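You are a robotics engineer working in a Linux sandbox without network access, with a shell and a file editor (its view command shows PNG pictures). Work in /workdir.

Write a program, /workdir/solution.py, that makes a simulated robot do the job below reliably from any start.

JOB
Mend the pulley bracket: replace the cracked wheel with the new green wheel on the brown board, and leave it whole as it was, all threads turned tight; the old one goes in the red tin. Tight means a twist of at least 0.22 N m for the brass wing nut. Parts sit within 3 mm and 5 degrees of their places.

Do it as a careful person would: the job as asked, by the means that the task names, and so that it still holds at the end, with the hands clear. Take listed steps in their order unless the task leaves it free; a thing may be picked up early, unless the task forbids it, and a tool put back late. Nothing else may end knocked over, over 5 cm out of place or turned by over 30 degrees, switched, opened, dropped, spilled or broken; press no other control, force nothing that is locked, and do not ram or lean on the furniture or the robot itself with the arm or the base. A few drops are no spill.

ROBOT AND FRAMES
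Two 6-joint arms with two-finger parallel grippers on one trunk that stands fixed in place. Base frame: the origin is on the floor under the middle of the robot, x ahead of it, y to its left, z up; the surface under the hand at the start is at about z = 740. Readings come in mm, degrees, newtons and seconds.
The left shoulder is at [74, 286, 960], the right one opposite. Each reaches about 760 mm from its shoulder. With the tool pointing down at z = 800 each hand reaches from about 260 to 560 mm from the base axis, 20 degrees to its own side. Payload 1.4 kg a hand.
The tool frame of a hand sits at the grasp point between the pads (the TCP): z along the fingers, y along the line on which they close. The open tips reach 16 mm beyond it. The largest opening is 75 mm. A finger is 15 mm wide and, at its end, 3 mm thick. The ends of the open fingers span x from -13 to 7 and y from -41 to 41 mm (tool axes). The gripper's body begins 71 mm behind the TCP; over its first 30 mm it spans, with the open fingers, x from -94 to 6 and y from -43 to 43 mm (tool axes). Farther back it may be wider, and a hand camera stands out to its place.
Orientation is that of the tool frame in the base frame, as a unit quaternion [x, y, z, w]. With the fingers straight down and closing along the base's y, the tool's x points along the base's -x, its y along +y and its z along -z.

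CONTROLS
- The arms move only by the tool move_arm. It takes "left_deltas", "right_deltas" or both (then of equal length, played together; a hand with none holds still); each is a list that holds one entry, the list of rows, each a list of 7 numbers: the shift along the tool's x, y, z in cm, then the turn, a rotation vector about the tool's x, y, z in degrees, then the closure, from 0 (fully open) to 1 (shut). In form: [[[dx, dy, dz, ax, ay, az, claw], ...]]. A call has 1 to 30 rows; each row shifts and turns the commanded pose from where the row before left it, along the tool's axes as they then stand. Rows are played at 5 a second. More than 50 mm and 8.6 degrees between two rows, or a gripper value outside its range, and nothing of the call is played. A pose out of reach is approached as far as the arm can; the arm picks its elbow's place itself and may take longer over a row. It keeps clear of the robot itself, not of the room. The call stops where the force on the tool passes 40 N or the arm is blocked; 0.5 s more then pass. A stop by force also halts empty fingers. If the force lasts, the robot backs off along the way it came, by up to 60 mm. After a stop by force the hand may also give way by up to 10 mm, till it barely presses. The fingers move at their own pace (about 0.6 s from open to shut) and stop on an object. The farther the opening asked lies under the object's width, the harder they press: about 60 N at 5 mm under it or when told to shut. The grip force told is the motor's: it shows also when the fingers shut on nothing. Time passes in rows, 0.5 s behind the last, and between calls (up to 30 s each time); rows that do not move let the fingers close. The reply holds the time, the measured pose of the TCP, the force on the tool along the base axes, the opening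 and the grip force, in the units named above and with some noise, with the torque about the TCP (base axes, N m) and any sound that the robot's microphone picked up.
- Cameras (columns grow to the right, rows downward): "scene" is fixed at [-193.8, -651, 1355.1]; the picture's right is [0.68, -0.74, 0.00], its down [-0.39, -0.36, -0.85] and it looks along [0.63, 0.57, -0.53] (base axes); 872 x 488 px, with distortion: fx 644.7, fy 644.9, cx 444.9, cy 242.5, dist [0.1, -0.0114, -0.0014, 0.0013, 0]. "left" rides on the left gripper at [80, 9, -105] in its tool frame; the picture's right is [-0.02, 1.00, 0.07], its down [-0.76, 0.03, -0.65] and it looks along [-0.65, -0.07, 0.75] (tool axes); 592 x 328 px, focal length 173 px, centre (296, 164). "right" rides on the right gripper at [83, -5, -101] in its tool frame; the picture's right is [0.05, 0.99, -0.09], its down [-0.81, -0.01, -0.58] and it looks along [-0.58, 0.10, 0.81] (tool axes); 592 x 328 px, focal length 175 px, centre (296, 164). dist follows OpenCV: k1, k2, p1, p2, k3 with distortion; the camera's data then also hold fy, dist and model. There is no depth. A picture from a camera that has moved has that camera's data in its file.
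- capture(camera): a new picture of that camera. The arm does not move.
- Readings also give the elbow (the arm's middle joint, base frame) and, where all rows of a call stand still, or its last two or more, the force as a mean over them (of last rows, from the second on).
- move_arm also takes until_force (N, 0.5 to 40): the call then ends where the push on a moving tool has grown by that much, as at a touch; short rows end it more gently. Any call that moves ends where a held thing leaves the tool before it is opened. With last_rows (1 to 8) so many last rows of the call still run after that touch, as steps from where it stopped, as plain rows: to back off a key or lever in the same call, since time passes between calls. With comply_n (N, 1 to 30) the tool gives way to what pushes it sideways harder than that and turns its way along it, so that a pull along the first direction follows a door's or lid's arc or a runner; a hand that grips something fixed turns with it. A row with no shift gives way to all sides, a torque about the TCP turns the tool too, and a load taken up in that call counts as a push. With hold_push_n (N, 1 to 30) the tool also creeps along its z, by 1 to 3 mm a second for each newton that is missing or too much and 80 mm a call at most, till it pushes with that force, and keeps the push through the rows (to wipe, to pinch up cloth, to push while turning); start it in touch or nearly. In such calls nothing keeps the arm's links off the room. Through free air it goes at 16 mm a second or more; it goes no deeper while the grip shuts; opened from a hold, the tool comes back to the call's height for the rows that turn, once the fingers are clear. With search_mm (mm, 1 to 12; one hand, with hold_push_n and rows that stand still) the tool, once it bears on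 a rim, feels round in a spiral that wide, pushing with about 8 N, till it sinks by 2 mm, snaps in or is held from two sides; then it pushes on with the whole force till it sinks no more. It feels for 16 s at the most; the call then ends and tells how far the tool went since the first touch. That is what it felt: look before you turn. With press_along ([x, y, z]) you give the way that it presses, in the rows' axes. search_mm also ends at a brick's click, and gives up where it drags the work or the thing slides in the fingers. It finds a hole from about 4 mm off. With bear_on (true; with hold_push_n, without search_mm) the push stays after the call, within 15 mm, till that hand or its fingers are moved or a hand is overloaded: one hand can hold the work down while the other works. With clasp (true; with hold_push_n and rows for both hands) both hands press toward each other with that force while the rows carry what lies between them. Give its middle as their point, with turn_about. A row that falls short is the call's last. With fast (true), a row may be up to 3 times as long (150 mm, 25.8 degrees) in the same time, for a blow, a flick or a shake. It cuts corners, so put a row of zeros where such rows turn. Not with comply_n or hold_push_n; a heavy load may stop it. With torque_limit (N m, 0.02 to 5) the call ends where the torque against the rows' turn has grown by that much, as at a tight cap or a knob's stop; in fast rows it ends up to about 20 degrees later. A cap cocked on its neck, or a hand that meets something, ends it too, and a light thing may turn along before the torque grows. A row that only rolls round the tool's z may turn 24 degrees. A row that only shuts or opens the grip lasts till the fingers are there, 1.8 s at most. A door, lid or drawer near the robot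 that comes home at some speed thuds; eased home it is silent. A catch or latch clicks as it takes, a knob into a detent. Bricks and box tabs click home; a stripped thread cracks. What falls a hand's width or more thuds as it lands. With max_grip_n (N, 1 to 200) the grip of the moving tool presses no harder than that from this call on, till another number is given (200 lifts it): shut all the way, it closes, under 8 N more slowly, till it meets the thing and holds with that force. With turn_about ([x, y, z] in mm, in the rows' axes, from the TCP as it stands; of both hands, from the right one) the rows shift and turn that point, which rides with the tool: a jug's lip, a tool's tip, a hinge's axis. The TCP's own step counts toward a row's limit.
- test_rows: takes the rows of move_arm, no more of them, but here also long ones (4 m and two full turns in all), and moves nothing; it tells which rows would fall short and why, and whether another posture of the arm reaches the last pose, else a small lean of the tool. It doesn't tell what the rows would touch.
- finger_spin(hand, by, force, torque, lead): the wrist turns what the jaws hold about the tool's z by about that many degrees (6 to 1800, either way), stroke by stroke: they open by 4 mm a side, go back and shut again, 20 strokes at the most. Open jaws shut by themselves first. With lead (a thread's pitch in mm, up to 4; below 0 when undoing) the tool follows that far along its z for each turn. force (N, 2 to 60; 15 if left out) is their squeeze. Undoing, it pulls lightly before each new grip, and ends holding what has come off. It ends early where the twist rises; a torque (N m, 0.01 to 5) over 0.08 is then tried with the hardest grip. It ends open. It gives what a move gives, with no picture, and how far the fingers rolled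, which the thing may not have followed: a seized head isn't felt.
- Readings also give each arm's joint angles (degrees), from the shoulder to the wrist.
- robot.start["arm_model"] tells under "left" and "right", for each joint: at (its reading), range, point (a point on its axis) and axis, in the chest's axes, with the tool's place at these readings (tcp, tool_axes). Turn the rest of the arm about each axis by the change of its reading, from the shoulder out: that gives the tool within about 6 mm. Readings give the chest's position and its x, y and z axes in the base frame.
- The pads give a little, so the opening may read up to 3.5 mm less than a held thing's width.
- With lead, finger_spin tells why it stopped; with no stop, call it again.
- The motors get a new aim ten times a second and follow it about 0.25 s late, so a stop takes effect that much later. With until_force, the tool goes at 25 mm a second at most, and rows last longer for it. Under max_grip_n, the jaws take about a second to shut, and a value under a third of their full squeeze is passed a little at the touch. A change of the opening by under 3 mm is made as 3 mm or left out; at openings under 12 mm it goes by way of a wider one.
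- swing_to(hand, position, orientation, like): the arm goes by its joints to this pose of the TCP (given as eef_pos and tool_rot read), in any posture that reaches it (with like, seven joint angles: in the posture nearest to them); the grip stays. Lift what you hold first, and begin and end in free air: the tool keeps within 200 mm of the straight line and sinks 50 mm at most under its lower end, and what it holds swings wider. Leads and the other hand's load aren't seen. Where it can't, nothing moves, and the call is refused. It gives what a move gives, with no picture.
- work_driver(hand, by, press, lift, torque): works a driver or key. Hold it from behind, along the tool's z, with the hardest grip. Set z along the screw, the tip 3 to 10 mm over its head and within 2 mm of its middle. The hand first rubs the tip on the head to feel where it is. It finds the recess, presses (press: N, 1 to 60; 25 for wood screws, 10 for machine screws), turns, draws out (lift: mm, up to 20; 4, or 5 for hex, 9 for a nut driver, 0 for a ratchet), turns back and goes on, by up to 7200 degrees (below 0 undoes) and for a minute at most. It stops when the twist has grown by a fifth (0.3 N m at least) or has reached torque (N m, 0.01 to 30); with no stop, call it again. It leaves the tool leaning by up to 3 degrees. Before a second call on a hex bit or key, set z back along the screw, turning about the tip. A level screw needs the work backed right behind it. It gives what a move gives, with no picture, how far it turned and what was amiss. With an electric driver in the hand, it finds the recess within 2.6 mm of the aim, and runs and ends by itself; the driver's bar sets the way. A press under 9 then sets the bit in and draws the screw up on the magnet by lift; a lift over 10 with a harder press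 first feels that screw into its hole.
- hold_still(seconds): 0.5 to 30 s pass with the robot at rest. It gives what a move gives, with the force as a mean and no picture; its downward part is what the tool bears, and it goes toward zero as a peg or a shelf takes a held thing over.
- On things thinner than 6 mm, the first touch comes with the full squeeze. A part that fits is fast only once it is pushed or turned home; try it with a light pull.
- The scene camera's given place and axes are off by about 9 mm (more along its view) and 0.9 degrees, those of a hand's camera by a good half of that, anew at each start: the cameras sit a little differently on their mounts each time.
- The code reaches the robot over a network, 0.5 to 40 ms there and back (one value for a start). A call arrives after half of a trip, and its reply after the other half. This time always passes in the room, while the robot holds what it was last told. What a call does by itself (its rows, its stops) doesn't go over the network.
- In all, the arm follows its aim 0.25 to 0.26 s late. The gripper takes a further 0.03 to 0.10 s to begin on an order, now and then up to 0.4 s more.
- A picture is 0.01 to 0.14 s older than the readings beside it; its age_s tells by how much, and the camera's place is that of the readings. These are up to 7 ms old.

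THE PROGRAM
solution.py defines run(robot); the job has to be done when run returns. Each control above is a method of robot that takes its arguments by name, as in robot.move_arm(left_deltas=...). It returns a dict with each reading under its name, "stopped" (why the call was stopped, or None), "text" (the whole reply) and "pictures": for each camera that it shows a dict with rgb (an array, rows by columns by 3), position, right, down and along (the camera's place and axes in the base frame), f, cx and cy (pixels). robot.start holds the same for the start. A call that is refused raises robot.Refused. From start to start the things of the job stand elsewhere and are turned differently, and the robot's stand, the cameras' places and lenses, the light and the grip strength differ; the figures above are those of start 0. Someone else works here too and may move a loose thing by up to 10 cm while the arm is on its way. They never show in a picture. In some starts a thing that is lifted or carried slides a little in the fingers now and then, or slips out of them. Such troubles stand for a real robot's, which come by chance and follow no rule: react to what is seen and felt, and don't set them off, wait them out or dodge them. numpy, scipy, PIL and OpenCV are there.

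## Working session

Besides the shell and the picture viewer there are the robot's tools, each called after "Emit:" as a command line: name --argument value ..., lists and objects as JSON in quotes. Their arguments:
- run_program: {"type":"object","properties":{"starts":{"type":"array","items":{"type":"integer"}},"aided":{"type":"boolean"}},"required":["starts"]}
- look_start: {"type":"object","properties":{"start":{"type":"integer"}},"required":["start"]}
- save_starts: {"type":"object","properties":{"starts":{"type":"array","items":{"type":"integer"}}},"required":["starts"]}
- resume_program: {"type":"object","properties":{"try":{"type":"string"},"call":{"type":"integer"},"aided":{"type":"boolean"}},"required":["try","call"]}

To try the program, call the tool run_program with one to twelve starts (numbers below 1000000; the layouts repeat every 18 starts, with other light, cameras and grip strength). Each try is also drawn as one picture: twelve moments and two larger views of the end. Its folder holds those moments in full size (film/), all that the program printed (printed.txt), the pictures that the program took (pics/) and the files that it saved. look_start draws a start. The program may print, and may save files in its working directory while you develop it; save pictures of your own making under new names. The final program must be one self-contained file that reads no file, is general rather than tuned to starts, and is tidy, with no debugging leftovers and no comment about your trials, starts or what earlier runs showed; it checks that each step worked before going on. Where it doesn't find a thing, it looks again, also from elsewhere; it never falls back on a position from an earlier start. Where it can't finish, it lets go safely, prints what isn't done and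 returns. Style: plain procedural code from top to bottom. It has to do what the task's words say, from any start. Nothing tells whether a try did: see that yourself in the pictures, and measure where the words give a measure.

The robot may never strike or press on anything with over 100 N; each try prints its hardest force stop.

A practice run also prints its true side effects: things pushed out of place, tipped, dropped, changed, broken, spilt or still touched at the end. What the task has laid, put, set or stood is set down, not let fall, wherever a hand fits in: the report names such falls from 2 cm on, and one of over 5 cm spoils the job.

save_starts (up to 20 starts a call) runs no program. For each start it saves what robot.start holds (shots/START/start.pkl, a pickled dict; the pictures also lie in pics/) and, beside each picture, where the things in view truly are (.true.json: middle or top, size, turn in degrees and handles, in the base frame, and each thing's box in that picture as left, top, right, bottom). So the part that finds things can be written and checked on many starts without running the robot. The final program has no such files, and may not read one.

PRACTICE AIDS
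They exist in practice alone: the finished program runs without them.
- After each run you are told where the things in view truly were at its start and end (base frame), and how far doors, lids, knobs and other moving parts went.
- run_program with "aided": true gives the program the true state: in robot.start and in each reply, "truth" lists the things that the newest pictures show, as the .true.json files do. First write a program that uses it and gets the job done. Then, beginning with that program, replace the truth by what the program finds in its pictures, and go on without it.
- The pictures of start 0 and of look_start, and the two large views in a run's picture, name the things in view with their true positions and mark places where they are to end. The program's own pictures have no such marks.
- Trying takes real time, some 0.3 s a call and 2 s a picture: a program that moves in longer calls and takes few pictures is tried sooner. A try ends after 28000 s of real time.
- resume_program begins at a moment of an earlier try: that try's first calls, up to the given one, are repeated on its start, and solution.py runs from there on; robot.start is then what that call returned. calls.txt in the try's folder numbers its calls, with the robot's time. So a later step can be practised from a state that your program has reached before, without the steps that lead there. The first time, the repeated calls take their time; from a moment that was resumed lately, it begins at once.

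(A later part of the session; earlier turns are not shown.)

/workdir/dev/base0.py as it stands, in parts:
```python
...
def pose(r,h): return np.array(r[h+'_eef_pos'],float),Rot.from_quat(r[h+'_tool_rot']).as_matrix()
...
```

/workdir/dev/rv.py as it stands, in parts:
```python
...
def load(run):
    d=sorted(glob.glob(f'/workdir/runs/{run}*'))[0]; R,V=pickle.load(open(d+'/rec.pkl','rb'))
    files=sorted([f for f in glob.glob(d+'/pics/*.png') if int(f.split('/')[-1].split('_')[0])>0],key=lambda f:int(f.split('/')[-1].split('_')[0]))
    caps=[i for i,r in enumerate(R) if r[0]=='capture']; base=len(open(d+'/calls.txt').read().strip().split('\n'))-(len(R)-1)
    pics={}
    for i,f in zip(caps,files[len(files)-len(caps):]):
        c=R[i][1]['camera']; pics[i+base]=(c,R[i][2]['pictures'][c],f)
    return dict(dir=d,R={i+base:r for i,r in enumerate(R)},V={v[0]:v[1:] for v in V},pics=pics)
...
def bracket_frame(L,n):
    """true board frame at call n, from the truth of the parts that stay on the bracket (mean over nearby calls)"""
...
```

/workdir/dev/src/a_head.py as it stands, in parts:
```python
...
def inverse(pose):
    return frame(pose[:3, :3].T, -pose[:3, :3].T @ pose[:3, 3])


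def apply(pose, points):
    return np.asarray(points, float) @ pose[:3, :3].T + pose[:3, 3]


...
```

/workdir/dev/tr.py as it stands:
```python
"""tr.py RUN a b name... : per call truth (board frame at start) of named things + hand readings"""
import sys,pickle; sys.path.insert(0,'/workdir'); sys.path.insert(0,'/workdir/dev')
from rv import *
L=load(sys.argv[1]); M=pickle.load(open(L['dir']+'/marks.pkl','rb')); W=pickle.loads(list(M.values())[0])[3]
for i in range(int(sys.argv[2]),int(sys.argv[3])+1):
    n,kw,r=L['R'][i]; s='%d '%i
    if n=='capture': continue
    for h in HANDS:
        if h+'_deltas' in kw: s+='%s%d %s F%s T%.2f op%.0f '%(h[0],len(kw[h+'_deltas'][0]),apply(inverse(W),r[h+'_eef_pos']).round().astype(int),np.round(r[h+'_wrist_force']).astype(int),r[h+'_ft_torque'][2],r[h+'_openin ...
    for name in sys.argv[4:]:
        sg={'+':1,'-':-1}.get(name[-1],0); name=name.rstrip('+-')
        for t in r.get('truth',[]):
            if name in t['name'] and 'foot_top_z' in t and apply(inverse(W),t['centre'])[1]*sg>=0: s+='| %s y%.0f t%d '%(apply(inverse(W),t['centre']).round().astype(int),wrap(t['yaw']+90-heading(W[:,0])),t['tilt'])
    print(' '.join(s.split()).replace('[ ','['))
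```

Emit:
run_program --starts '[48,38,42,44,47,40]' --aided true

```text
start 48: the program ran to its end; ended at 314 s after 266 calls; force stops 0; side effects: none; picture: runs/020_start48/film.png
truly, at the start (base frame, mm): green wheel middle [487.0, 73.0, 760.0], turned -93.0 degrees; green wheel middle [483.0, 8.0, 760.0], turned -93.0 degrees; green wheel middle [437.0, -354.0, 754.0], turned 151.0 degrees; green wheel middle [477.0, -124.0, 760.0], turned -93.0 degrees; keeper bar middle [482.0, -25.0, 773.0], turned -93.0 degrees; brass wing nut middle [489.0, 129.0, 787.0], turned -93.0 degrees; thread cap middle [489.0, 129.0, 810.0], turned -93.0 degrees; brass wing nut middle [474.0, -180.0, 787.0], turned -93.0 degrees; thread cap middle [474.0, -180.0, 810.0], turned -93.0 degrees; cracked wheel middle [480.0, -58.0, 760.0], turned -93.0 degrees; red tin top [452.0, 310.0, 750.0], turned 161.0 degrees; red tin middle [452.0, 310.0, 761.0], turned 161.0 degrees; hall door middle [-63.0, -758.0, 997.0], turned to 0.0 degrees (shut 0.0, open 100.0)
truly, at the end (base frame, mm): green wheel middle [486.0, 73.0, 760.0], turned -93.0 degrees; green wheel middle [483.0, 7.0, 760.0], turned -93.0 degrees; green wheel middle [437.0, -354.0, 754.0], turned 151.0 degrees; green wheel middle [476.0, -124.0, 760.0], turned -93.0 degrees; keeper bar middle [481.0, -26.0, 773.0], turned -93.0 degrees; brass wing nut middle [489.0, 129.0, 787.0], turned -93.0 degrees; thread cap middle [449.0, 145.0, 754.0], turned -105.0 degrees; brass wing nut middle [474.0, -180.0, 787.0], turned -93.0 degrees; thread cap middle [342.0, -217.0, 754.0], turned -7.0 degrees; cracked wheel middle [479.0, -59.0, 760.0], turned -93.0 degrees; red tin middle [452.0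, 310.0, 761.0], turned 161.0 degrees; washing line bracket middle [481.0, -26.0, 781.0], turned -93.0 degrees; brown board middle [442.0, -24.0, 745.0], turned -93.0 degrees; pulley bracket leaflet middle [673.0, -63.0, 870.0], turned -95.0 degrees
truly, parts that move: hall door turns from 0 (shut) to 100 (open) degrees: 0 at the start, 0 to 0 on the way, 0 at the end
Gave up because the left cap is no longer where it was.
Not done: again, again, undo the right nut, again, again, undo the left nut, again, again

start 38: the program ran to its end; ended at 1070 s after 852 calls; force stops 0; side effects: pulley nut1 is still touched; picture: runs/020_start38/film.png
truly, at the start (base frame, mm): green wheel middle [538.0, 77.0, 756.0], turned -92.0 degrees; green wheel middle [536.0, 11.0, 756.0], turned -92.0 degrees; green wheel middle [477.0, -321.0, 750.0], turned 142.0 degrees; green wheel middle [532.0, -121.0, 756.0], turned -92.0 degrees; keeper bar middle [535.0, -22.0, 769.0], turned -92.0 degrees; brass wing nut middle [539.0, 133.0, 783.0], turned -92.0 degrees; thread cap middle [539.0, 133.0, 806.0], turned -92.0 degrees; brass wing nut middle [531.0, -177.0, 783.0], turned -92.0 degrees; thread cap middle [531.0, -177.0, 806.0], turned -92.0 degrees; cracked wheel middle [534.0, -55.0, 756.0], turned -92.0 degrees; red tin top [515.0, 335.0, 746.0], turned 32.0 degrees; hall door lever middle [295.0, -774.0, 1014.0], turned to -0.0 degrees (shut 0.0, open 40.0); washing line bracket middle [535.0, -22.0, 777.0], turned -92.0 degrees; brown board middle [495.0, -21.0, 741.0], turned -92.0 degrees; red tin middle [515.0, 335.0, 757.0], turned 32.0 degrees; hall door middle [6.0, -767.0, 993.0], turned to 0.0 degrees (shut 0.0, open 100.0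)
truly, at the end (base frame, mm): green wheel middle [537.0, 77.0, 756.0], turned -92.0 degrees; green wheel middle [535.0, 11.0, 756.0], turned -92.0 degrees; green wheel middle [477.0, -321.0, 750.0], turned 142.0 degrees; green wheel middle [532.0, -121.0, 756.0], turned -92.0 degrees; keeper bar middle [534.0, -22.0, 769.0], turned -92.0 degrees; brass wing nut middle [455.0, 200.0, 854.0], turned -24.0 degrees; thread cap middle [419.0, 178.0, 750.0], turned -92.0 degrees; brass wing nut middle [412.0, -155.0, 752.0], turned 8.0 degrees; thread cap middle [408.0, -214.0, 750.0], turned -82.0 degrees; cracked wheel middle [534.0, -55.0, 756.0], turned -92.0 degrees; red tin top [515.0, 335.0, 746.0], turned 32.0 degrees; red tin middle [515.0, 335.0, 757.0], turned 32.0 degrees; washing line bracket middle [534.0, -22.0, 777.0], turned -92.0 degrees; brown board middle [495.0, -21.0, 741.0], turned -92.0 degrees; pulley bracket leaflet middle [732.0, 28.0, 866.0], turned -92.0 degrees
truly, parts that move: hall door lever turns from 0 (shut) to 40 (open) degrees: -0 at the start, -0 to -0 on the way, -0 at the end; hall door turns from 0 (shut) to 100 (open) degrees: 0 at the start, 0 to 0 on the way, 0 at the end
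Gave up because the left nut was not found.
Not done: again

start 42: the program ran to its end; ended at 678 s after 557 calls; force stops 0; side effects: none; picture: runs/020_start42/film.png
truly, at the start (base frame, mm): green wheel middle [420.0, 265.0, 768.0], turned -76.0 degrees; green wheel middle [435.0, 201.0, 768.0], turned -76.0 degrees; green wheel middle [587.0, -78.0, 760.0], turned 26.0 degrees; green wheel middle [467.0, 73.0, 768.0], turned -76.0 degrees; keeper bar middle [443.0, 169.0, 782.0], turned -76.0 degrees; brass wing nut middle [407.0, 320.0, 796.0], turned -76.0 degrees; thread cap middle [407.0, 320.0, 819.0], turned -76.0 degrees; brass wing nut middle [480.0, 18.0, 796.0], turned -76.0 degrees; thread cap middle [480.0, 18.0, 819.0], turned -76.0 degrees; cracked wheel middle [451.0, 137.0, 768.0], turned -76.0 degrees; red tin top [331.0, 521.0, 758.0], turned 64.0 degrees; hall door lever middle [409.0, -620.0, 1027.0], turned to -0.0 degrees (shut 0.0, open 40.0); washing line bracket middle [443.0, 169.0, 789.0], turned -76.0 degrees; brown board middle [404.0, 160.0, 753.0], turned -76.0 degrees; red tin middle [331.0, 521.0, 769.0], turned 64.0 degrees; hall door middle [128.0, -688.0, 1005.0], turned to 0.0 degrees (shut 0.0, open 100.0)
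truly, at the end (base frame, mm): green wheel middle [420.0, 265.0, 768.0], turned -76.0 degrees; green wheel middle [436.0, 201.0, 768.0], turned -76.0 degrees; green wheel middle [587.0, -78.0, 760.0], turned 26.0 degrees; green wheel middle [467.0, 73.0, 768.0], turned -76.0 degrees; keeper bar middle [443.0, 169.0, 782.0], turned -76.0 degrees; brass wing nut middle [407.0, 320.0, 796.0], turned -76.0 degrees; thread cap middle [289.0, 326.0, 763.0], turned -112.0 degrees; brass wing nut middle [400.0, -1.0, 762.0], turned -178.0 degrees; thread cap middle [372.0, -47.0, 763.0], turned -48.0 degrees; cracked wheel middle [451.0, 137.0, 768.0], turned -76.0 degrees; red tin top [331.0, 520.0, 758.0], turned 64.0 degrees; red tin middle [331.0, 520.0, 769.0], turned 64.0 degrees; washing line bracket middle [443.0, 169.0, 789.0], turned -76.0 degrees; brown board middle [404.0, 160.0, 753.0], turned -76.0 degrees; pulley bracket leaflet middle [631.0, 218.0, 879.0], turned -75.0 degrees
truly, parts that move: hall door lever turns from 0 (shut) to 40 (open) degrees: -0 at the start, -0 to -0 on the way, -0 at the end; hall door turns from 0 (shut) to 100 (open) degrees: 0 at the start, 0 to 0 on the way, 0 at the end
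Gave up because the right nut was not found.
Not done: again, undo the left nut, again, again

start 44: the program ran to its end; ended at 460 s after 360 calls; force stops 2, the hardest at 46 N; side effects: none; picture: runs/020_start44/film.png
truly, at the start (base frame, mm): green wheel middle [455.0, 168.0, 768.0], turned -87.0 degrees; green wheel middle [458.0, 102.0, 768.0], turned -87.0 degrees; green wheel middle [479.0, -275.0, 762.0], turned 173.0 degrees; green wheel middle [464.0, -30.0, 768.0], turned -87.0 degrees; keeper bar middle [460.0, 69.0, 781.0], turned -87.0 degrees; brass wing nut middle [453.0, 224.0, 795.0], turned -87.0 degrees; thread cap middle [453.0, 224.0, 818.0], turned -87.0 degrees; brass wing nut middle [467.0, -86.0, 795.0], turned -87.0 degrees; thread cap middle [467.0, -86.0, 818.0], turned -87.0 degrees; cracked wheel middle [461.0, 36.0, 768.0], turned -87.0 degrees; red tin top [398.0, 396.0, 758.0], turned 101.0 degrees; hall door lever middle [274.0, -699.0, 1026.0], turned to -0.0 degrees (shut 0.0, open 40.0); washing line bracket middle [460.0, 69.0, 789.0], turned -87.0 degrees; brown board middle [420.0, 67.0, 753.0], turned -87.0 degrees; red tin middle [398.0, 396.0, 769.0], turned 101.0 degrees; hall door middle [-14.0, -712.0, 1005.0], turned to 0.0 degrees (shut 0.0, open 100.0)
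truly, at the end (base frame, mm): green wheel middle [455.0, 168.0, 768.0], turned -87.0 degrees; green wheel middle [458.0, 102.0, 768.0], turned -87.0 degrees; green wheel middle [479.0, -275.0, 762.0], turned 173.0 degrees; green wheel middle [465.0, -30.0, 768.0], turned -87.0 degrees; keeper bar middle [460.0, 69.0, 781.0], turned -87.0 degrees; brass wing nut middle [453.0, 224.0, 795.0], turned -87.0 degrees; thread cap middle [329.0, 256.0, 762.0], turned 53.0 degrees; brass wing nut middle [443.0, -81.0, 770.0], turned 61.0 degrees; thread cap middle [351.0, -132.0, 762.0], turned -59.0 degrees; cracked wheel middle [461.0, 36.0, 768.0], turned -87.0 degrees; red tin top [398.0, 396.0, 758.0], turned 101.0 degrees; red tin middle [398.0, 396.0, 769.0], turned 101.0 degrees; washing line bracket middle [460.0, 69.0, 789.0], turned -87.0 degrees; brown board middle [420.0, 67.0, 753.0], turned -87.0 degrees; pulley bracket leaflet middle [665.0, 93.0, 878.0], turned -93.0 degrees
truly, parts that move: hall door lever turns from 0 (shut) to 40 (open) degrees: -0 at the start, -0 to -0 on the way, -0 at the end; hall door turns from 0 (shut) to 100 (open) degrees: 0 at the start, 0 to 0 on the way, 0 at the end
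Gave up because a move was cut short.
Not done: again, again, undo the left nut, again, again

start 47: the program ran to its end; ended at 141 s after 127 calls; force stops 0; side effects: none; picture: runs/020_start47/film.png
truly, at the start (base frame, mm): green wheel middle [484.0, 6.0, 769.0], turned -103.0 degrees; green wheel middle [470.0, -58.0, 769.0], turned -103.0 degrees; green wheel middle [321.0, -408.0, 763.0], turned 89.0 degrees; green wheel middle [441.0, -187.0, 769.0], turned -103.0 degrees; keeper bar middle [462.0, -91.0, 783.0], turned -103.0 degrees; brass wing nut middle [496.0, 61.0, 797.0], turned -103.0 degrees; thread cap middle [496.0, 61.0, 820.0], turned -103.0 degrees; brass wing nut middle [429.0, -242.0, 797.0], turned -103.0 degrees; thread cap middle [429.0, -242.0, 820.0], turned -103.0 degrees; cracked wheel middle [455.0, -123.0, 769.0], turned -103.0 degrees; red tin top [534.0, 236.0, 759.0], turned -115.0 degrees; brown board middle [423.0, -82.0, 754.0], turned -103.0 degrees; washing line bracket middle [462.0, -91.0, 790.0], turned -103.0 degrees; red tin middle [534.0, 236.0, 770.0], turned -115.0 degrees; pulley bracket leaflet middle [659.0, -100.0, 880.0], turned -101.0 degrees
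truly, at the end (base frame, mm): green wheel middle [484.0, 6.0, 769.0], turned -103.0 degrees; green wheel middle [470.0, -58.0, 769.0], turned -103.0 degrees; green wheel middle [321.0, -408.0, 763.0], turned 89.0 degrees; green wheel middle [441.0, -187.0, 769.0], turned -103.0 degrees; keeper bar middle [462.0, -91.0, 783.0], turned -103.0 degrees; brass wing nut middle [496.0, 61.0, 797.0], turned -103.0 degrees; thread cap middle [496.0, 61.0, 820.0], turned -103.0 degrees; brass wing nut middle [429.0, -242.0, 797.0], turned -103.0 degrees; thread cap middle [234.0, -196.0, 755.0], turned 89.0 degrees; cracked wheel middle [455.0, -123.0, 769.0], turned -103.0 degrees; red tin top [534.0, 236.0, 759.0], turned -115.0 degrees; red tin middle [534.0, 236.0, 770.0], turned -115.0 degrees; washing line bracket middle [462.0, -91.0, 790.0], turned -103.0 degrees; brown board middle [423.0, -82.0, 754.0], turned -103.0 degrees; pulley bracket leaflet middle [659.0, -100.0, 880.0], turned -101.0 degrees
Gave up because a move was cut short.
Not done: again, pull the left cap off, again, again, undo the right nut, again, again, undo the left nut, again, again

start 40: the program ran to its end; ended at 361 s after 301 calls; force stops 0; side effects: none; picture: runs/020_start40/film.png
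truly, at the start (base frame, mm): green wheel middle [536.0, 59.0, 770.0], turned -90.0 degrees; green wheel middle [536.0, -7.0, 770.0], turned -90.0 degrees; green wheel middle [473.0, -303.0, 764.0], turned -73.0 degrees; green wheel middle [536.0, -139.0, 770.0], turned -90.0 degrees; keeper bar middle [536.0, -40.0, 783.0], turned -90.0 degrees; brass wing nut middle [536.0, 115.0, 797.0], turned -90.0 degrees; thread cap middle [536.0, 115.0, 820.0], turned -90.0 degrees; brass wing nut middle [537.0, -195.0, 797.0], turned -90.0 degrees; thread cap middle [537.0, -195.0, 820.0], turned -90.0 degrees; cracked wheel middle [536.0, -73.0, 770.0], turned -90.0 degrees; red tin top [502.0, 317.0, 760.0], turned -158.0 degrees; washing line bracket middle [536.0, -40.0, 791.0], turned -90.0 degrees; hall door lever middle [319.0, -799.0, 1028.0], turned to -0.0 degrees (shut 0.0, open 40.0); brown board middle [496.0, -40.0, 755.0], turned -90.0 degrees; red tin middle [502.0, 317.0, 771.0], turned -158.0 degrees; hall door middle [31.0, -800.0, 1007.0], turned to 0.0 degrees (shut 0.0, open 100.0)
truly, at the end (base frame, mm): green wheel middle [536.0, 59.0, 770.0], turned -90.0 degrees; green wheel middle [536.0, -7.0, 770.0], turned -90.0 degrees; green wheel middle [473.0, -303.0, 764.0], turned -73.0 degrees; green wheel middle [536.0, -139.0, 770.0], turned -90.0 degrees; keeper bar middle [536.0, -40.0, 783.0], turned -90.0 degrees; brass wing nut middle [535.0, 115.0, 797.0], turned -90.0 degrees; thread cap middle [535.0, 115.0, 820.0], turned -90.0 degrees; brass wing nut middle [536.0, -195.0, 797.0], turned -90.0 degrees; cracked wheel middle [536.0, -73.0, 770.0], turned -90.0 degrees; red tin top [502.0, 318.0, 760.0], turned -158.0 degrees; red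 tin middle [502.0, 318.0, 771.0], turned -158.0 degrees; washing line bracket middle [536.0, -40.0, 791.0], turned -90.0 degrees; brown board middle [496.0, -40.0, 755.0], turned -90.0 degrees; pulley bracket leaflet middle [740.0, -60.0, 880.0], turned -92.0 degrees
truly, parts that move: hall door lever turns from 0 (shut) to 40 (open) degrees: -0 at the start, -0 to -0 on the way, -0 at the end; hall door turns from 0 (shut) to 100 (open) degrees: 0 at the start, 0 to 0 on the way, 0 at the end
Gave up because the right cap is no longer where it was.
Not done: again, pull the left cap off, again, again, undo the right nut, again, again, undo the left nut, again, again
```

```bash
cd /workdir && cat > dev/lr <<'E'
#!/bin/bash
# lr RUN from to : recovery-related log lines
awk -F'[][ ]' -v a=${2:-0} -v b=${3:-99999} '$2>=a && $2<=b' /workdir/runs/$1/log.txt | grep -a -E "${4:-DROP|TROUBLE|>>|examine|choose|\] see|\] grip |\] lay|STOWED|patch}" | grep -a -v 'TROUBLE dropped\|heard: pop\|heard: thud' | sed -E 's/array//g; s/ +/ /g; s/\[ /[/g; s/^\[([0-9]+) [0-9]+s\]/\1/; s/; the commanded pose.*//; s/right /r/g; s/left /l/g' | cut -c1-${W:-130}
E
chmod +x dev/lr; dev/lr 020_start48 0 215; echo; dev/lr 020_start47 60 | head -30
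```

```text
14 patch tin [-47. 333. 20.] 0.59
20 examine tin [-47. 333. 20.] 0.80 446 [-47.8 334. -0. ] y163 t0 err [-2.1 0.3 -0. ] -1 T0
22 patch new wheel [-27. -330. 11.] 0.71
28 examine new wheel [-27. -330. 11.] 0.99 353 [-28.4 -330.2 0. ] y-79 t0 err [0.1 0.1 0. ] 0 T0
29 choose rrcap 1 [(7.7, 0, 15)]
50 grip rcap 13.90 0.65 [0.2 -154.9 55.5] y0 t0 err [0.2 -0.2 -0. ] 0 T1 [0.7 -0.1 -10.4]
58 lay rcap [-119.6 -195.9 14.7] y19 t0 err [0.6 -0.3 0.2] 0 T0
66 see rcap 0.80 27 [-120.1 -195.3 -0. ] y19 t0 err [0.1 0.3 0.5] 0 T0
66 choose rrcap 1 [(3.5, 19, 15)]
67 choose rrcap 1 [(3.5, 19, 15)]
69 see rcap 0.82 28 [-120.3 -195.3 -0. ] y20 t0 err [-0.1 0.3 0.5] 0 T0
71 see rcap 0.54 21 [-121. -195.9 -0. ] y20 t0 err [-0.8 -0.3 0.5] 0 T0
73 grip rcap 13.90 0.74 [-120.4 -196.1 -0. ] y20 t0 err [-0.3 0.5 0.5] 0 T0 [-0.9 0.3 -10.3]
76 DROP rcap 0.67 [([-70.9, -179.1, 8. , 17.8, 0. ]), ([0. , 154.7, 64. , -0.2, 0. ])]
81 patch rcap [-69. -180. 6.] 1.48
87 examine rcap [-69. -180. 6.] 1.00 85 [-70.7 -179.7 0. ] y73 t0 err [0.2 -0.6 0.5] 0 T0
87 choose rrcap 1 [(3.5, 19, 15)]
88 choose rrcap 1 [(3.5, 19, 15)]
90 see rcap 0.80 28 [-70.6 -179.7 0. ] y73 t0 err [0.3 -0.6 0.5] 0 T0
92 see rcap 0.64 25 [-70.6 -180.1 -0. ] y76 t0 err [0.3 -1. 0.5] 0 T0
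94 grip rcap 13.90 0.61 [-70.3 -181. -0. ] y76 t0 err [-0.5 0.1 0.5] 0 T0 [-0.4 -0.2 -9.4]
96 lay rcap [-119.3 -195.6 13.8] y76 t0 err [-0. -0.1 0.3] 0 T0
104 see rcap 0.80 27 [-120. -195.9 -0. ] y75 t0 err [0.2 -0.3 0.5] 0 T0
104 STOWED rcap [-120. -195.9 -0. ] y75 t0 err [0.2 -0.3 0.5] 0 T0
104 choose rrcap 1 [(3.5, 19, 15)]
105 choose rrcap 1 [(3.5, 19, 15)]
107 see rcap 0.80 28 [-120. -195.8 -0. ] y74 t0 err [0.2 -0.2 0.5] 0 T0
109 see rcap 0.87 34 [-120.2 -196.1 -0. ] y71 t0 err [-0. -0.5 0.5] 0 T0
112 grip rcap 13.90 0.83 [-120. -195.9 -0. ] y71 t0 err [0.2 -0.3 0.5] 0 T0 [0.4 -0.5 -10.2]
115 DROP rcap 0.20 [([-119.5, -147.5, 7. , -7.2, 88. ]), ([0. , 154.7, 64. , -0.2, 0. ])]
120 patch rcap [-121. -147. 6.] 1.17
126 examine rcap [-121. -147. 6.] 0.91 73 [-128.4 -145.9 7.4] y167 t90 err [-0.6 0.1 0.4] -0 T88
126 choose rrcap 5 [(1.1, -9, -10)]
127 choose rrcap 5 [(1.1, -9, -10)]
129 see rcap 0.91 29 [-128.5 -145.9 7.4] y164 t90 err [-0.6 0.2 0.4] -0 T88
132 see rcap 0.81 33 [-128.2 -145.9 7.4] y159 t90 err [-0.3 0.2 0.4] -0 T88
134 grip rcap 13.70 0.56 [-128.2 -146.1 7.4] y153 t90 err [-0.3 -1. 0.4] -0 T89 [-10.2 1.6 -0. ]
134 choose rrcap 1 [(3.6, 19, 45)]
136 lay rcap [-129. -195.3 19.3] y19 t36 err [1. 0.1 0.2] -0 T34
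145 patch rcap [-129. -198. 6.] 1.28
151 examine rcap [-129. -198. 6.] 1.00 85 [-130.2 -197.8 -0. ] y74 t0 err [-0.1 0.2 0.5] -0 T0
151 STOWED rcap [-130.2 -197.8 -0. ] y74 t0 err [-0.1 0.2 0.5] -0 T0
152 choose llcap 1 [(7.7, 0, 15)]
172 grip lcap 13.90 0.85 [0.5 154.9 55.5] y-0 t0 err [0.5 0.2 0. ] 0 T0 [0.4 0. -10.9]
180 lay lcap [-119.7 195.1 13.7] y-18 t0 err [0.4 0.2 0.2] -0 T0
188 see lcap 1.00 32 [-119.7 195.9 -0. ] y-19 t0 err [-0.6 -0.1 0.5] -0 T0
188 choose llcap 1 [(3.5, -18, 15)]
189 choose llcap 1 [(3.5, -18, 15)]
191 see lcap 0.95 31 [-119.7 196.1 -0. ] y-17 t0 err [-0.6 0.1 0.5] 0 T0
193 see lcap 0.75 27 [-120.3 196.3 -0. ] y-18 t0 err [-1.2 0.3 0.5] -0 T0
195 grip lcap 13.90 0.66 [-119.3 196.4 -0. ] y-18 t0 err [-0.1 -0.6 0.5] -0 T0 [-0.2 0. -11.7]
198 DROP lcap 0.43 [([-130.1, -198. , 8. , 85.8, 0. ]), ([-40.7, 168.7, 8. , -12.2, 0. ])]
203 patch lcap [-36. 169. 7.] 0.22
209 examine lcap [-36. 169. 7.] 0.97 80 [-40.4 169.1 -0. ] y-33 t0 err [0.3 0.4 0.5] -0 T0
209 choose llcap 7 [(-1.8, -108, 15)]
210 choose llcap 7 [(-1.8, -108, 15)]
212 see lcap 0.00 0 [-40.4 169.1 -0. ] y-33 t0 err [0.3 0.4 0.5] -0 T0
212 !!TROUBLE the lcap is no longer where it was

67 see rcap 0.92 26 [-120.9 -196.1 -0. ] y23 t0 err [0.1 0.1 -0.5] -0 T0
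67 choose rrcap 1 [(3.5, 22, 15)]
68 choose rrcap 1 [(3.5, 22, 15)]
70 see rcap 0.94 27 [-120.9 -196.2 -0. ] y23 t0 err [0.1 0. -0.5] -0 T0
72 see rcap 0.57 18 [-120.8 -196.1 -0. ] y22 t0 err [0.2 0.1 -0.5] -0 T0
74 grip rcap 14.10 1.00 [-121. -195.7 -0. ] y22 t0 err [1.2 -0.2 -0.5] -0 T0 [0.8 0. -11.2]
77 DROP rcap 0.87 [([-119.2, -194.8, 9. , 23.5, 0. ]), ([0. , 155.2, 65. , -0.5, 0. ])]
82 patch rcap [-118. -196. 6.] 0.75
88 examine rcap [-118. -196. 6.] 1.00 69 [-119.2 -194.8 0. ] y-38 t0 err [0. -0. -0.5] -0 T0
88 STOWED rcap [-119.2 -194.8 0. ] y-38 t0 err [0. -0. -0.5] -0 T0
88 choose rrcap 1 [(3.5, 22, 15)]
89 choose rrcap 1 [(3.5, 22, 15)]
91 see rcap 0.90 26 [-119. -195. 0.] y-39 t0 err [0.2 -0.2 -0.5] -0 T0
93 see rcap 0.68 22 [-119.1 -195.1 0. ] y-39 t0 err [0.1 -0.3 -0.5] -0 T0
96 grip rcap 14.10 1.00 [-119. -194.7 -0. ] y-39 t0 err [0.5 -0.8 -0.5] -0 T0 [1. 0.2 -11.4]
99 DROP rcap 0.13 [([-200.3, -152.3, 0. , -168.5, 90. ]), ([0. , 155.2, 65. , -0.5, 0. ])]
104 patch rcap [-201. -153. -2.] 0.74
105 >> rhand out of reach, approached as far as the arm can: row 3 (row 3: the arm would meet the robot's body; short by 18.0 mm a
105 !!TROUBLE a move was cut short
109 patch rcap [-201. -153. -2.] 0.65
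110 >> rhand out of reach, approached as far as the arm can: row 3 (row 3: the arm would meet the robot's body; short by 16.0 mm a
110 !!TROUBLE a move was cut short
114 patch rcap [-201. -153. -2.] 0.65
115 >> rhand out of reach, approached as far as the arm can: row 3 (row 3: the arm would meet the robot's body; short by 17.0 mm a
115 !!TROUBLE a move was cut short
119 patch rcap [-201. -153. -2.] 0.65
120 >> rhand out of reach, approached as far as the arm can: row 3 (row 3: the arm would meet the robot's body; short by 17.0 mm a
120 !!TROUBLE a move was cut short
124 patch rcap [-201. -153. -2.] 0.68
125 >> rhand out of reach, approached as far as the arm can: row 3 (row 3: the arm would meet the robot's body; short by 17.0 mm a
```

```bash
cd /workdir && for s in 38 42 44 40; do echo "-- $s"; dev/lr 020_start$s 40 9999 'DROP|TROUBLE|>>|examine' | sed -E 's/DROP (.....) .*/DROP \1/' | awk '!s[substr($0,5,48)]++ || /DROP/' | cut -c1-110; done
```

```text
-- 38
75 >> stopped in row 6 (rhand): the held thing lthe tool
75 !!TROUBLE a move was cut short
86 examine rcap [-119. -194. 6.] 1.00 70 [-120. -193.6 0. ] y-7 t0 err [0.1 -0.4 0.5] -0 T0
97 DROP rcap 0.47 [([-52.6, -169.4, 8. , 11.5, 0. ]), ([0. , 155.1, 64. , -0.5, 0. ])]
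108 examine rcap [-45. -168. 7.] 1.00 71 [-52. -170.3 0. ] y12 t0 err [0.6 -0.9 0.5] 0 T0
176 >> stopped in row 5 (lhand): the held thing lthe tool
176 !!TROUBLE a move was cut short
187 examine lcap [-118. 198. 6.] 1.00 84 [-119.2 198.1 -0. ] y-29 t0 err [-0.1 0.1 0.5] -0 T0
198 DROP lcap 0.09 [([-122. , -195.2, 8. , 9.5, 0. ]), ([0. , 155.1, 65. , -2.5, 0. ])]
211 examine lcap [85. 139. -1.] 0.00 0 
225 examine lcap [84. 198. -1.] 0.00 0 
233 examine lcap [39. 140. 7.] 0.77 119 [0.5 155.1 56.5] y-23 t2 err [0.3 -0.2 -0. ] -0 T0
303 DROP rnut 0.70 [([-69.3, -145.8, 10. , 110.5, 0. ]), ([0. , 155.1, 41. , -0.5, 0. ])]
314 examine rnut [-68. -142. 8.] 0.92 92 [-68.6 -145.9 0. ] y-70 t0 err [0.7 -0.1 0. ] -0 T0
344 DROP rnut 0.69 [([-83.4, -142.2, 10. , 111.5, 0. ]), ([0. , 155.1, 41. , -0.5, 0. ])]
355 examine rnut [-82. -140. 8.] 0.91 88 [-82.6 -143. -0. ] y112 t0 err [0.8 -0.8 -0. ] 0 T0
363 >> stopped in row 12 (rhand): the held thing lthe tool
374 examine rnut [-116. -139. 8.] 0.98 105 [-119.2 -136.4 -0. ] y99 t0 err [0.3 -0.3 -0. ] -0 T0
423 DROP lnut 0.81 [([-119.5, -136.1, 10. , 99.5, 0. ]), ([-74.6, 139.1, 10. , -113.5, 0. ])]
434 examine lnut [-75. 139. 7.] 0.97 133 [-74.4 138.8 -0. ] y-113 t0 err [0.2 -0.3 -0. ] 0 T0
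461 DROP lnut 0.59 [([-119.5, -136.1, 10. , 99.5, 0. ]), ([-102.9, 72.4, 7. , -152.5, 121. ])]
474 examine lnut [-105. 75. 12.] 0.92 123 [-94.5 75.4 12. ] y27 t122 err [0.8 -0.9 -0.3] -0 T121
481 !!TROUBLE something lay under the fingers
516 examine lnut [-105. 126. 8.] 0.83 139 [-110.4 128.3 12. ] y155 t122 err [0.6 -0.7 -0.3] 1 T121
550 examine lnut [-117. 134. 8.] 0.82 136 [-121.7 135.8 12. ] y155 t122 err [0.5 -0.8 -0.3] 1 T121
577 examine lnut [-112. 133. 8.] 0.86 141 [-117.4 135.8 12. ] y153 t122 err [0.5 -0.3 -0.3] 0 T121
608 examine lnut [-116. 134. 8.] 0.79 130 [-120.9 135.2 12. ] y158 t122 err [0.3 -0.1 -0.3] 0 T121
635 examine lnut [-114. 133. 8.] 0.87 146 [-118.7 134.8 12. ] y156 t122 err [0.4 -0.9 -0.3] 0 T121
669 examine lnut [-115. 132. 8.] 0.83 134 [-119.7 133.5 12. ] y155 t122 err [0.4 -0.2 -0.3] 0 T121
669 !!TROUBLE the lnut would not stand
700 examine lnut [-113. 133. 8.] 0.85 139 [-118.3 135.2 12. ] y155 t122 err [0.7 -0.6 -0.3] 0 T121
728 examine lnut [-113. 133. 8.] 0.80 131 [-118. 134.6 12. ] y155 t122 err [0.1 -0.1 -0.3] 1 T121
758 examine lnut [-114. 132. 8.] 0.80 129 [-118.8 133.6 12. ] y155 t122 err [0.3 -1.1 -0.3] -0 T121
770 >> stopped in row 14 (lhand): the held thing lthe tool
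781 examine lnut [-114. 129. 8.] 0.96 146 [-119.8 133.6 7.8] y49 t90 err [0.1 0. 0.8] -89 T90
802 >> stopped in row 1 (lhand): the held thing lthe tool
802 !!TROUBLE the lnut slipped out of the fingers
821 examine lnut [51. 59. 8.] 0.00 0 
850 !!TROUBLE the lnut was not found
-- 42
80 DROP rcap 0.82 [([-107.4, -195.2, 9. , 27.4, 0. ]), ([-0. , 155.3, 65. , 0.4, 0. ])]
91 examine rcap [-105. -196. 6.] 1.00 81 [-107.3 -195.8 0. ] y-126 t0 err [0.1 -0.6 -0.5] 0 T0
101 DROP rcap 0.58 [([-60.2, -178.9, 9. , 27.4, 0. ]), ([-0. , 155.3, 65. , 0.4, 0. ])]
112 examine rcap [-59. -179. 7.] 1.00 81 [-60.5 -178.8 -0. ] y-161 t0 err [-0.3 0.1 -0.5] -0 T0
177 DROP lcap 0.63 [([-120.2, -193.2, 9. , 28.4, 0. ]), ([-72.5, 179. , 9. , -8.6, 0. ])]
188 examine lcap [-70. 179. 6.] 1.00 75 [-72.1 178.6 -0. ] y160 t0 err [0.4 -0.4 -0.5] -0 T0
215 DROP lcap 0.96 [([-120.2, -193.2, 9. , 28.4, 0. ]), ([-113.3, 188.9, 9. , -35.6, 0. ])]
226 examine lcap [-111. 189. 6.] 1.00 75 [-113.1 189. -0. ] y-38 t0 err [0.2 0.1 -0.5] -0 T0
274 DROP rnut 0.47 [([-48.3, -150.9, 10. , 115.4, 0. ]), ([-0. , 155.3, 42. , 0.4, 0. ])]
285 examine rnut [-45. -151. 7.] 0.91 124 [-48.7 -151.1 -0. ] y115 t0 err [-0.4 -0.2 -0. ] -0 T0
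288 !!TROUBLE the rnut is no longer where it was
299 examine rnut [-111. -73. 7.] 0.92 107 [-110.8 -73.8 -0. ] y122 t0 err [0.2 0.2 -0. ] -0 T0
329 DROP rnut 0.27 [([-82.2, -155. , 8. , -101.6, 90. ]), ([-0. , 155.3, 42. , 0.4, 0. ])]
340 examine rnut [-80. -159. 7.] 0.48 57 [-83.3 -165. 8.4] y-11 t88 err [0.7 -0.1 0.8] -89 T90
375 !!TROUBLE the rnut was not found
385 examine rnut [-76. -154. 8.] 0.49 68 [-82.9 -164.7 7.9] y172 t88 err [0.6 0.2 0.2] -86 T90
430 examine rnut [-75. -154. 8.] 0.48 61 [-83.2 -164.7 7.8] y-12 t87 err [1. 0.1 0.4] 89 T90
475 examine rnut [-77. -155. 8.] 0.44 62 [-82.8 -164.7 8. ] y172 t88 err [0.8 0.2 0.3] -87 T90
520 examine rnut [-79. -158. 7.] 0.43 57 [-82.9 -164.9 8. ] y-8 t90 err [0.7 -0. -0. ] -87 T90
-- 44
76 DROP rcap 0.61 [([-73.2, -180.9, 8. , 27.4, 0. ]), ([0. , 155.2, 64. , -0.6, 0. ])]
87 examine rcap [-72. -181. 6.] 1.00 75 [-72.2 -180.4 0. ] y-149 t0 err [1. 0.5 0.5] 0 T0
115 DROP rcap 0.67 [([-118. , -195.9, 8. , 28.4, 0. ]), ([0. , 155.2, 64. , -0.6, 0. ])]
126 examine rcap [-117. -196. 6.] 1.00 75 [-117.7 -195.9 -0. ] y12 t0 err [0.3 -0. 0.5] -0 T0
175 !!TROUBLE a move was cut short
186 examine lcap [-100. 168. 6.] 0.99 93 [-102.2 169.2 17. ] y135 t180 err [0.3 0.4 0.5] -0 T180
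214 examine lcap [-119. 192. 6.] 0.96 96 [-122.5 183.5 7.4] y-176 t90 err [0.2 0.1 0.4] -0 T88
239 examine lcap [-120. 193. 6.] 1.00 84 [-121.8 192.5 -0. ] y118 t0 err [0.6 -0.2 0.5] -0 T0
249 >> stopped in row 7 (lhand): the held thing lthe tool
260 examine lcap [-120. 193. 6.] 1.00 84 [-122.1 192.7 -0. ] y-154 t0 err [0.3 0. 0.5] 0 T0
311 DROP rnut 0.27 [([-24.7, -149. , 16. , 148.4, 0. ]), ([-1. , 155.2, 41. , 0.4, 0. ])]
322 examine rnut [-12. -138. 8.] 0.85 128 [-23.2 -148.3 5.5] y150 t2 err [1.3 0.4 -0.5] 1 T0
330 !!TROUBLE something lay under the fingers
344 >> stopped in row 9 (rhand): the force on the tool passed its limit at 42 N (the readings are from after t
-- 40
76 DROP rcap 0.91 [([-111.1, -191.6, 8. , 9.8, 0. ]), ([-1. , 155. , 64. , -0.2, 0. ])]
87 examine rcap [-109. -192. 6.] 1.00 86 [-110.6 -192.2 0. ] y4 t0 err [0.5 -0.6 0.5] -0 T0
97 DROP rcap 0.17 [([-255.3, -256.2, -1. , 104.8, 88. ]), ([-1. , 155. , 64. , -0.2, 0. ])]
120 examine rcap [204. -204. -1.] 0.39 32 [153.3 -194.1 34.1] y162 t104 err [156.4 -341.2 -32. ] -0 T0
128 examine rcap [-62. -262. 6.] 0.80 13 [-73.5 -257.6 7.4] y-44 t90 err [173.9 -4.5 8.4] 0 T88
149 !!TROUBLE the rcap was not found
171 examine rcap [203. -204. -1.] 0.36 37 [152.9 -189.6 40.3] y-127 t81 err [147.1 -339.7 -22.3] 0 T0
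179 examine rcap [-62. -262. 6.] 0.74 17 [-73.3 -264.1 7.5] y-134 t90 err [173.7 -6.5 8.5] -0 T88
222 examine rcap [203. -204. -1.] 0.48 35 [153.5 -194.6 35.4] y6 t111 err [156.4 -341.9 -31.6] 0 T0
230 examine rcap [-62. -262. 6.] 0.67 27 [-83. -272.2 7.4] y13 t90 err [171.6 -7.5 8.4] 0 T88
233 !!TROUBLE the rcap is no longer where it was
251 examine rcap [-61. -261. 6.] 0.79 16 [-73.5 -259.9 7.4] y-4 t90 err [173.6 -6.1 8.4] 0 T88
296 examine rcap [-61. -261. 6.] 0.71 26 [-82.6 -272.5 7.4] y32 t90 err [171.6 -7.9 8.4] -0 T88
```

```bash
cd /workdir && cat > tmp/s1.py <<'E'
import sys; sys.path.insert(0,'/workdir/dev')
from rv import *
import glob
for d in sorted(glob.glob('/workdir/runs/%s*'%sys.argv[1])):
    run=d.split('/')[-1]; L=load(run); W=bracket_frame(L,20)
    for i,(n,kw,r) in L['R'].items():
        if 'left the tool' in r.get('text',''):
            h='left' if '(left hand)' in r['text'] else 'right'; j=max(k for k in range(i) if L['R'][k][0]=='move_arm'); p=L['R'][j][2]
            rows=np.array(kw[h+'_deltas'][0])
            print(run,i,r['stopped'][:22],'of',len(rows),'from',apply(inverse(W),p[h+'_eef_pos']).round(),'op',p[h+'_opening'],'F',p[h+'_grip_force'],'to',apply(inverse(W),r[h+'_eef_pos']).round(),'op',r[h+'_opening'],'claw',rows[:,6].min().round(2),'t',p['time_s'],r['time_s'])
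E
python3 tmp/s1.py 020; python3 tmp/s1.py 019; python3 tmp/s1.py 018; python3 tmp/s1.py 017;  W=160 dev/lr 020_start38 66 76;  W=160 dev/lr 020_start38 355 375; W=160 dev/lr 020_start44 168 176
```

```text
020_start38 75 stopped in row 6 (righ of 11 from [-122. -196.   19.] op 13.9 F 32.2 to [-120. -197.  101.] op 0.9 claw 1.0 t 82.4 84.0
020_start38 176 stopped in row 5 (left of 11 from [-120.  198.   20.] op 13.9 F 34.1 to [-120.  198.   98.] op 0.3 claw 1.0 t 191.8 193.2
020_start38 363 stopped in row 12 (rig of 12 from [ -82. -143.   19.] op 14.9 F 34.1 to [-119. -136.   34.] op 0.0 claw 1.0 t 445.3 448.3
020_start38 770 stopped in row 14 (lef of 14 from [-109.  128.   18.] op 39.1 F 37.4 to [-126.  139.   36.] op 12.4 claw 1.0 t 968.4 972.0
020_start38 802 stopped in row 1 (left of 1 from [-121.  137.   19.] op 31.3 F 0.0 to [-124.  137.   17.] op 14.6 claw 1.0 t 1009.0 1010.1
020_start44 175 stopped in row 10 (lef of 11 from [-122.  195.   20.] op 14.0 F 38.4 to [-23. 162. 104.] op 0.0 claw 1.0 t 192.7 195.8
020_start44 249 stopped in row 7 (left of 11 from [-123.  191.   20.] op 13.8 F 39.6 to [-86. 180. 104.] op 0.0 claw 1.0 t 280.6 282.6
019_start48 46 stopped in row 10 (rig of 13 from [  -3. -152.   87.] op 13.9 F 39.3 to [-125. -195.  102.] op 0.0 claw 1.0 t 50.3 52.6
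018_start39 152 stopped in row 5 (righ of 8 from [  -1. -128.   51.] op 21.4 F 39.1 to [  -2. -129.   87.] op 0.0 claw 1.0 t 258.8 260.3
66 see rcap 1.00 27 [-120.4 -194.6 -0. ] y12 t0 err [0.6 -0.4 0.5] -0 T0
66 choose rrcap 1 [(3.5, 16, 15)]
67 choose rrcap 1 [(3.5, 16, 15)]
69 see rcap 1.00 28 [-120.4 -194.5 -0. ] y12 t0 err [0.6 -0.3 0.5] -0 T0
71 see rcap 0.97 30 [-120.3 -194.3 -0. ] y15 t0 err [0.7 -0.1 0.5] -0 T0
74 grip rcap 13.90 1.00 [-120.1 -195.3 -0. ] y14 t0 err [-0.1 -0.1 0.5] -0 T0 [0.5 0.7 -10.9]
75 >> stopped in row 6 (rhand): the held thing lthe tool
75 !!TROUBLE a move was cut short
355 examine rnut [-82. -140. 8.] 0.91 88 [-82.6 -143. -0. ] y112 t0 err [0.8 -0.8 -0. ] 0 T0
355 choose rrnut 1 [(2.5, 21, 15)]
356 choose rrnut 1 [(2.5, 21, 15)]
358 see rnut 0.97 41 [-82.5 -142.9 -0. ] y112 t0 err [0.9 -0.7 -0. ] 0 T0
360 see rnut 0.83 41 [-82.4 -142.9 0. ] y111 t0 err [1. -0.7 0. ] -0 T0
362 grip rnut 14.90 0.93 [-83. -142.5 0. ] y112 t0 err [0.4 -0.3 0. ] 0 T0 [-1.2 -0.2 -10.2]
363 >> stopped in row 12 (rhand): the held thing lthe tool
363 !!TROUBLE a move was cut short
368 patch rnut [-116. -139. 8.] 2.16
374 examine rnut [-116. -139. 8.] 0.98 105 [-119.2 -136.4 -0. ] y99 t0 err [0.3 -0.3 -0. ] -0 T0
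374 STOWED rnut [-119.2 -136.4 -0. ] y99 t0 err [0.3 -0.3 -0. ] -0 T0
169 see lcap 0.82 28 [-120.8 196. -0. ] y-12 t0 err [0.5 0.3 0.5] -0 T0
171 see lcap 0.73 28 [-120.8 195.9 -0. ] y-12 t0 err [0.5 0.2 0.5] -0 T0
174 grip lcap 14.00 1.00 [-120.6 196.3 -0. ] y-12 t0 err [0.7 0.6 0.5] -0 T0 [0.3 -0.3 -10.8]
175 !!TROUBLE a move was cut shortTraceback (most recent call last):
  File "/workdir/tmp/s1.py", line 5, in <module>
    run=d.split('/')[-1]; L=load(run); W=bracket_frame(L,20)
                                         ~~~~~~~~~~~~~^^^^^^
  File "/workdir/dev/rv.py", line 33, in bracket_frame
    W0=pickle.loads(list(pickle.load(open(L['dir']+'/marks.pkl','rb')).values())[0])[3] if 'W' not in L else L['W']; L['W']=W0
                    ~~~~~~~~~~~~~~~~~~~~~~~~~~~~~~~~~~~~~~~~~~~~~~~~~~~~~~~~~~~~^^^
IndexError: list index out of range
```

```bash
cd /workdir && python3 dev/tr.py 018_start39 150 156 keeper | cut -c1-200; W=170 dev/lr 018_start39 146 156 '.' | grep -v look | tail -8; echo;  W=150 dev/lr 020_start38 474 516 '.' | grep -v 'look\|patch'; python3 dev/tr.py 020_start38 484 510 nut+ | cut -c1-120
```

```text
150 l1 [-1 132 46] F[2 -1 -2] T0.12 op21 r1 [-2 -128 49] F[0 1 -1] T-0.03 op21 | [-1 0 29] y-0 t0
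151 l1 [-2 131 49] F[2 0 -5] T0.05 op21 r1 [-1 -128 51] F[2 2 -1] T-0.04 op21 | [-1 0 32] y-0 t0
152 l8 [-1 132 83] F[1 -1 -3] T0.11 op21 r8 [-2 -129 87] F[-1 1 -2] T-0.07 op0 | [-1 0 56] y-0 t4
153 l7 [-67 132 104] F[2 -1 0] T-0.01 op26 r7 [-69 -127 106] F[4 2 -1] T0.04 op27 | [-21 -3 27] y8 t16
156 l2 [-68 131 104] F[-1 0 0] T0.00 op36 r2 [-68 -127 107] F[-2 0 0] T0.03 op36 | [-21 -3 27] y8 t16
147 grip bar 21.40 0.93 [-0. -0. 23.5] y0 t0 err [1. -0. 0.5] 0 T0 [0.2 -131.3 -9. ]
148 grip bar 21.40 0.94 [0. 0.1 23.5] y0 t0 err [1. 0.1 0.5] 0 T0 [-0.2 130.8 -9.8]
149 push l 35.5>34.4 F-1.4 r 35.5>34.1 F-0.7
150 push l 38.5>35.7 F-1.9 r 38.5>35.9 F-4.4
151 push l 41.5>38.8 F-5.1 r 41.5>38.8 F-4.0
152 >> stopped in row 5 (rhand): the held thing lthe tool
153 DROP bar 0.70 ['left', 'right'] [([-20.9, -2.7, 27. , 7.8, 16. ])]

474 examine lnut [-105. 75. 12.] 0.92 123 [-94.5 75.4 12. ] y27 t122 err [0.8 -0.9 -0.3] -0 T121
474 choose llnut 3 [(1.1, -152, -40)]
475 choose llnut 3 [(1.1, -152, -40)]
477 see lnut 0.93 60 [-94.6 75. 12. ] y44 t122 err [0.5 -0.6 -0.3] 17 T121
481 see lnut 0.91 69 [-94.6 75.5 12. ] y34 t121 err [0.5 -0.4 -0.2] 7 T121
481 !!TROUBLE something lay under the fingers
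483 choose llnut 3 [(1.1, -153, -40)]
484 choose llnut 3 [(1.1, -153, -40)]
486 see lnut 0.93 64 [-95. 76.2 12.1] y18 t120 err [0.4 -0.5 0. ] -9 T121
490 see lnut 0.94 63 [-95. 76. 12.1] y21 t121 err [0.4 -0.7 -0. ] -7 T121
494 push l 7.9>11.7 F2.0
495 push l 6.7>11.5 F6.1
497 grip lnut 39.10 0.92 [-95.1 77.4 12.4] y28 t122 err [0.3 -0.7 0. ] 2 T121 [8.4 3.1 0.2]
497 choose llnut 1 [(4.4, -25, 45)]
499 lay lnut [-122.8 137.7 11.8] y-36 t37 err [-0.2 -0.5 0.8] -3 T36
501 push l 16.5>12.6 F0.5
502 push l 14.5>11.9 F1.8
503 push l 12.5>11.0 F1.2
504 push l 10.5>10.2 F1.9
505 push l 8.5>9.0 F4.5
516 examine lnut [-105. 126. 8.] 0.83 139 [-110.4 128.3 12. ] y155 t122 err [0.6 -0.7 -0.3] 1 T121
516 choose llnut 1 [(2.6, -24, -4)]
484 r1 [-82 -219 120] F[2 0 0] T-0.01 op0 | [-103 72 7] y-153 t121
485 l14 [-110 62 44] F[0 -1 0] T0.02 op52 | [-103 72 7] y-153 t121
487 l4 [-112 67 46] F[0 -1 -1] T0.01 op52 | [-103 72 7] y-153 t121
488 l1 [-112 66 46] F[1 0 -1] T0.02 op52 | [-103 72 7] y-153 t121
489 l3 [-110 65 24] F[-4 3 6] T0.05 op52 | [-103 72 7] y-153 t121
491 l1 [-110 65 24] F[-1 2 3] T0.02 op52 | [-103 72 7] y-153 t121
492 l1 [-110 65 22] F[-3 1 5] T0.05 op52 | [-103 72 7] y-153 t121
493 l1 [-110 65 22] F[-3 -1 7] T0.10 op52 | [-103 72 7] y-153 t121
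494 l1 [-110 65 22] F[-4 -1 9] T0.10 op52 | [-103 72 7] y-153 t121
495 l1 [-109 65 22] F[-4 -1 13] T0.25 op52 | [-103 72 7] y-153 t121
496 l2 [-110 68 21] F[-4 1 8] T0.06 op39 | [-103 74 7] y-154 t121
498 l18 [-127 138 27] F[0 0 1] T-0.01 op39 | [-118 135 19] y-34 t36
500 l3 [-125 134 20] F[0 1 4] T-0.02 op39 | [-114 132 13] y-34 t45
501 l1 [-123 134 19] F[-1 1 4] T-0.01 op39 | [-113 132 12] y-34 t51
502 l1 [-122 133 18] F[0 0 5] T0.00 op39 | [-112 131 12] y-34 t56
503 l1 [-121 132 17] F[0 -1 5] T0.01 op39 | [-111 130 12] y-34 t61
504 l1 [-120 132 16] F[-2 2 5] T-0.02 op39 | [-110 130 11] y-33 t66
505 l1 [-120 131 15] F[-2 1 8] T0.01 op39 | [-110 130 11] y-33 t71
506 l1 [-119 132 16] F[0 1 5] T0.01 op39 | [-109 129 11] y-33 t71
507 l2 [-119 131 16] F[0 -1 4] T0.00 op52 | [-103 125 7] y-26 t121
508 l3 [-127 136 40] F[1 -2 -2] T0.03 op52 | [-103 125 7] y-26 t121
509 l8 [-150 191 127] F[-2 1 0] T0.03 op52 | [-103 125 7] y-26 t121
```

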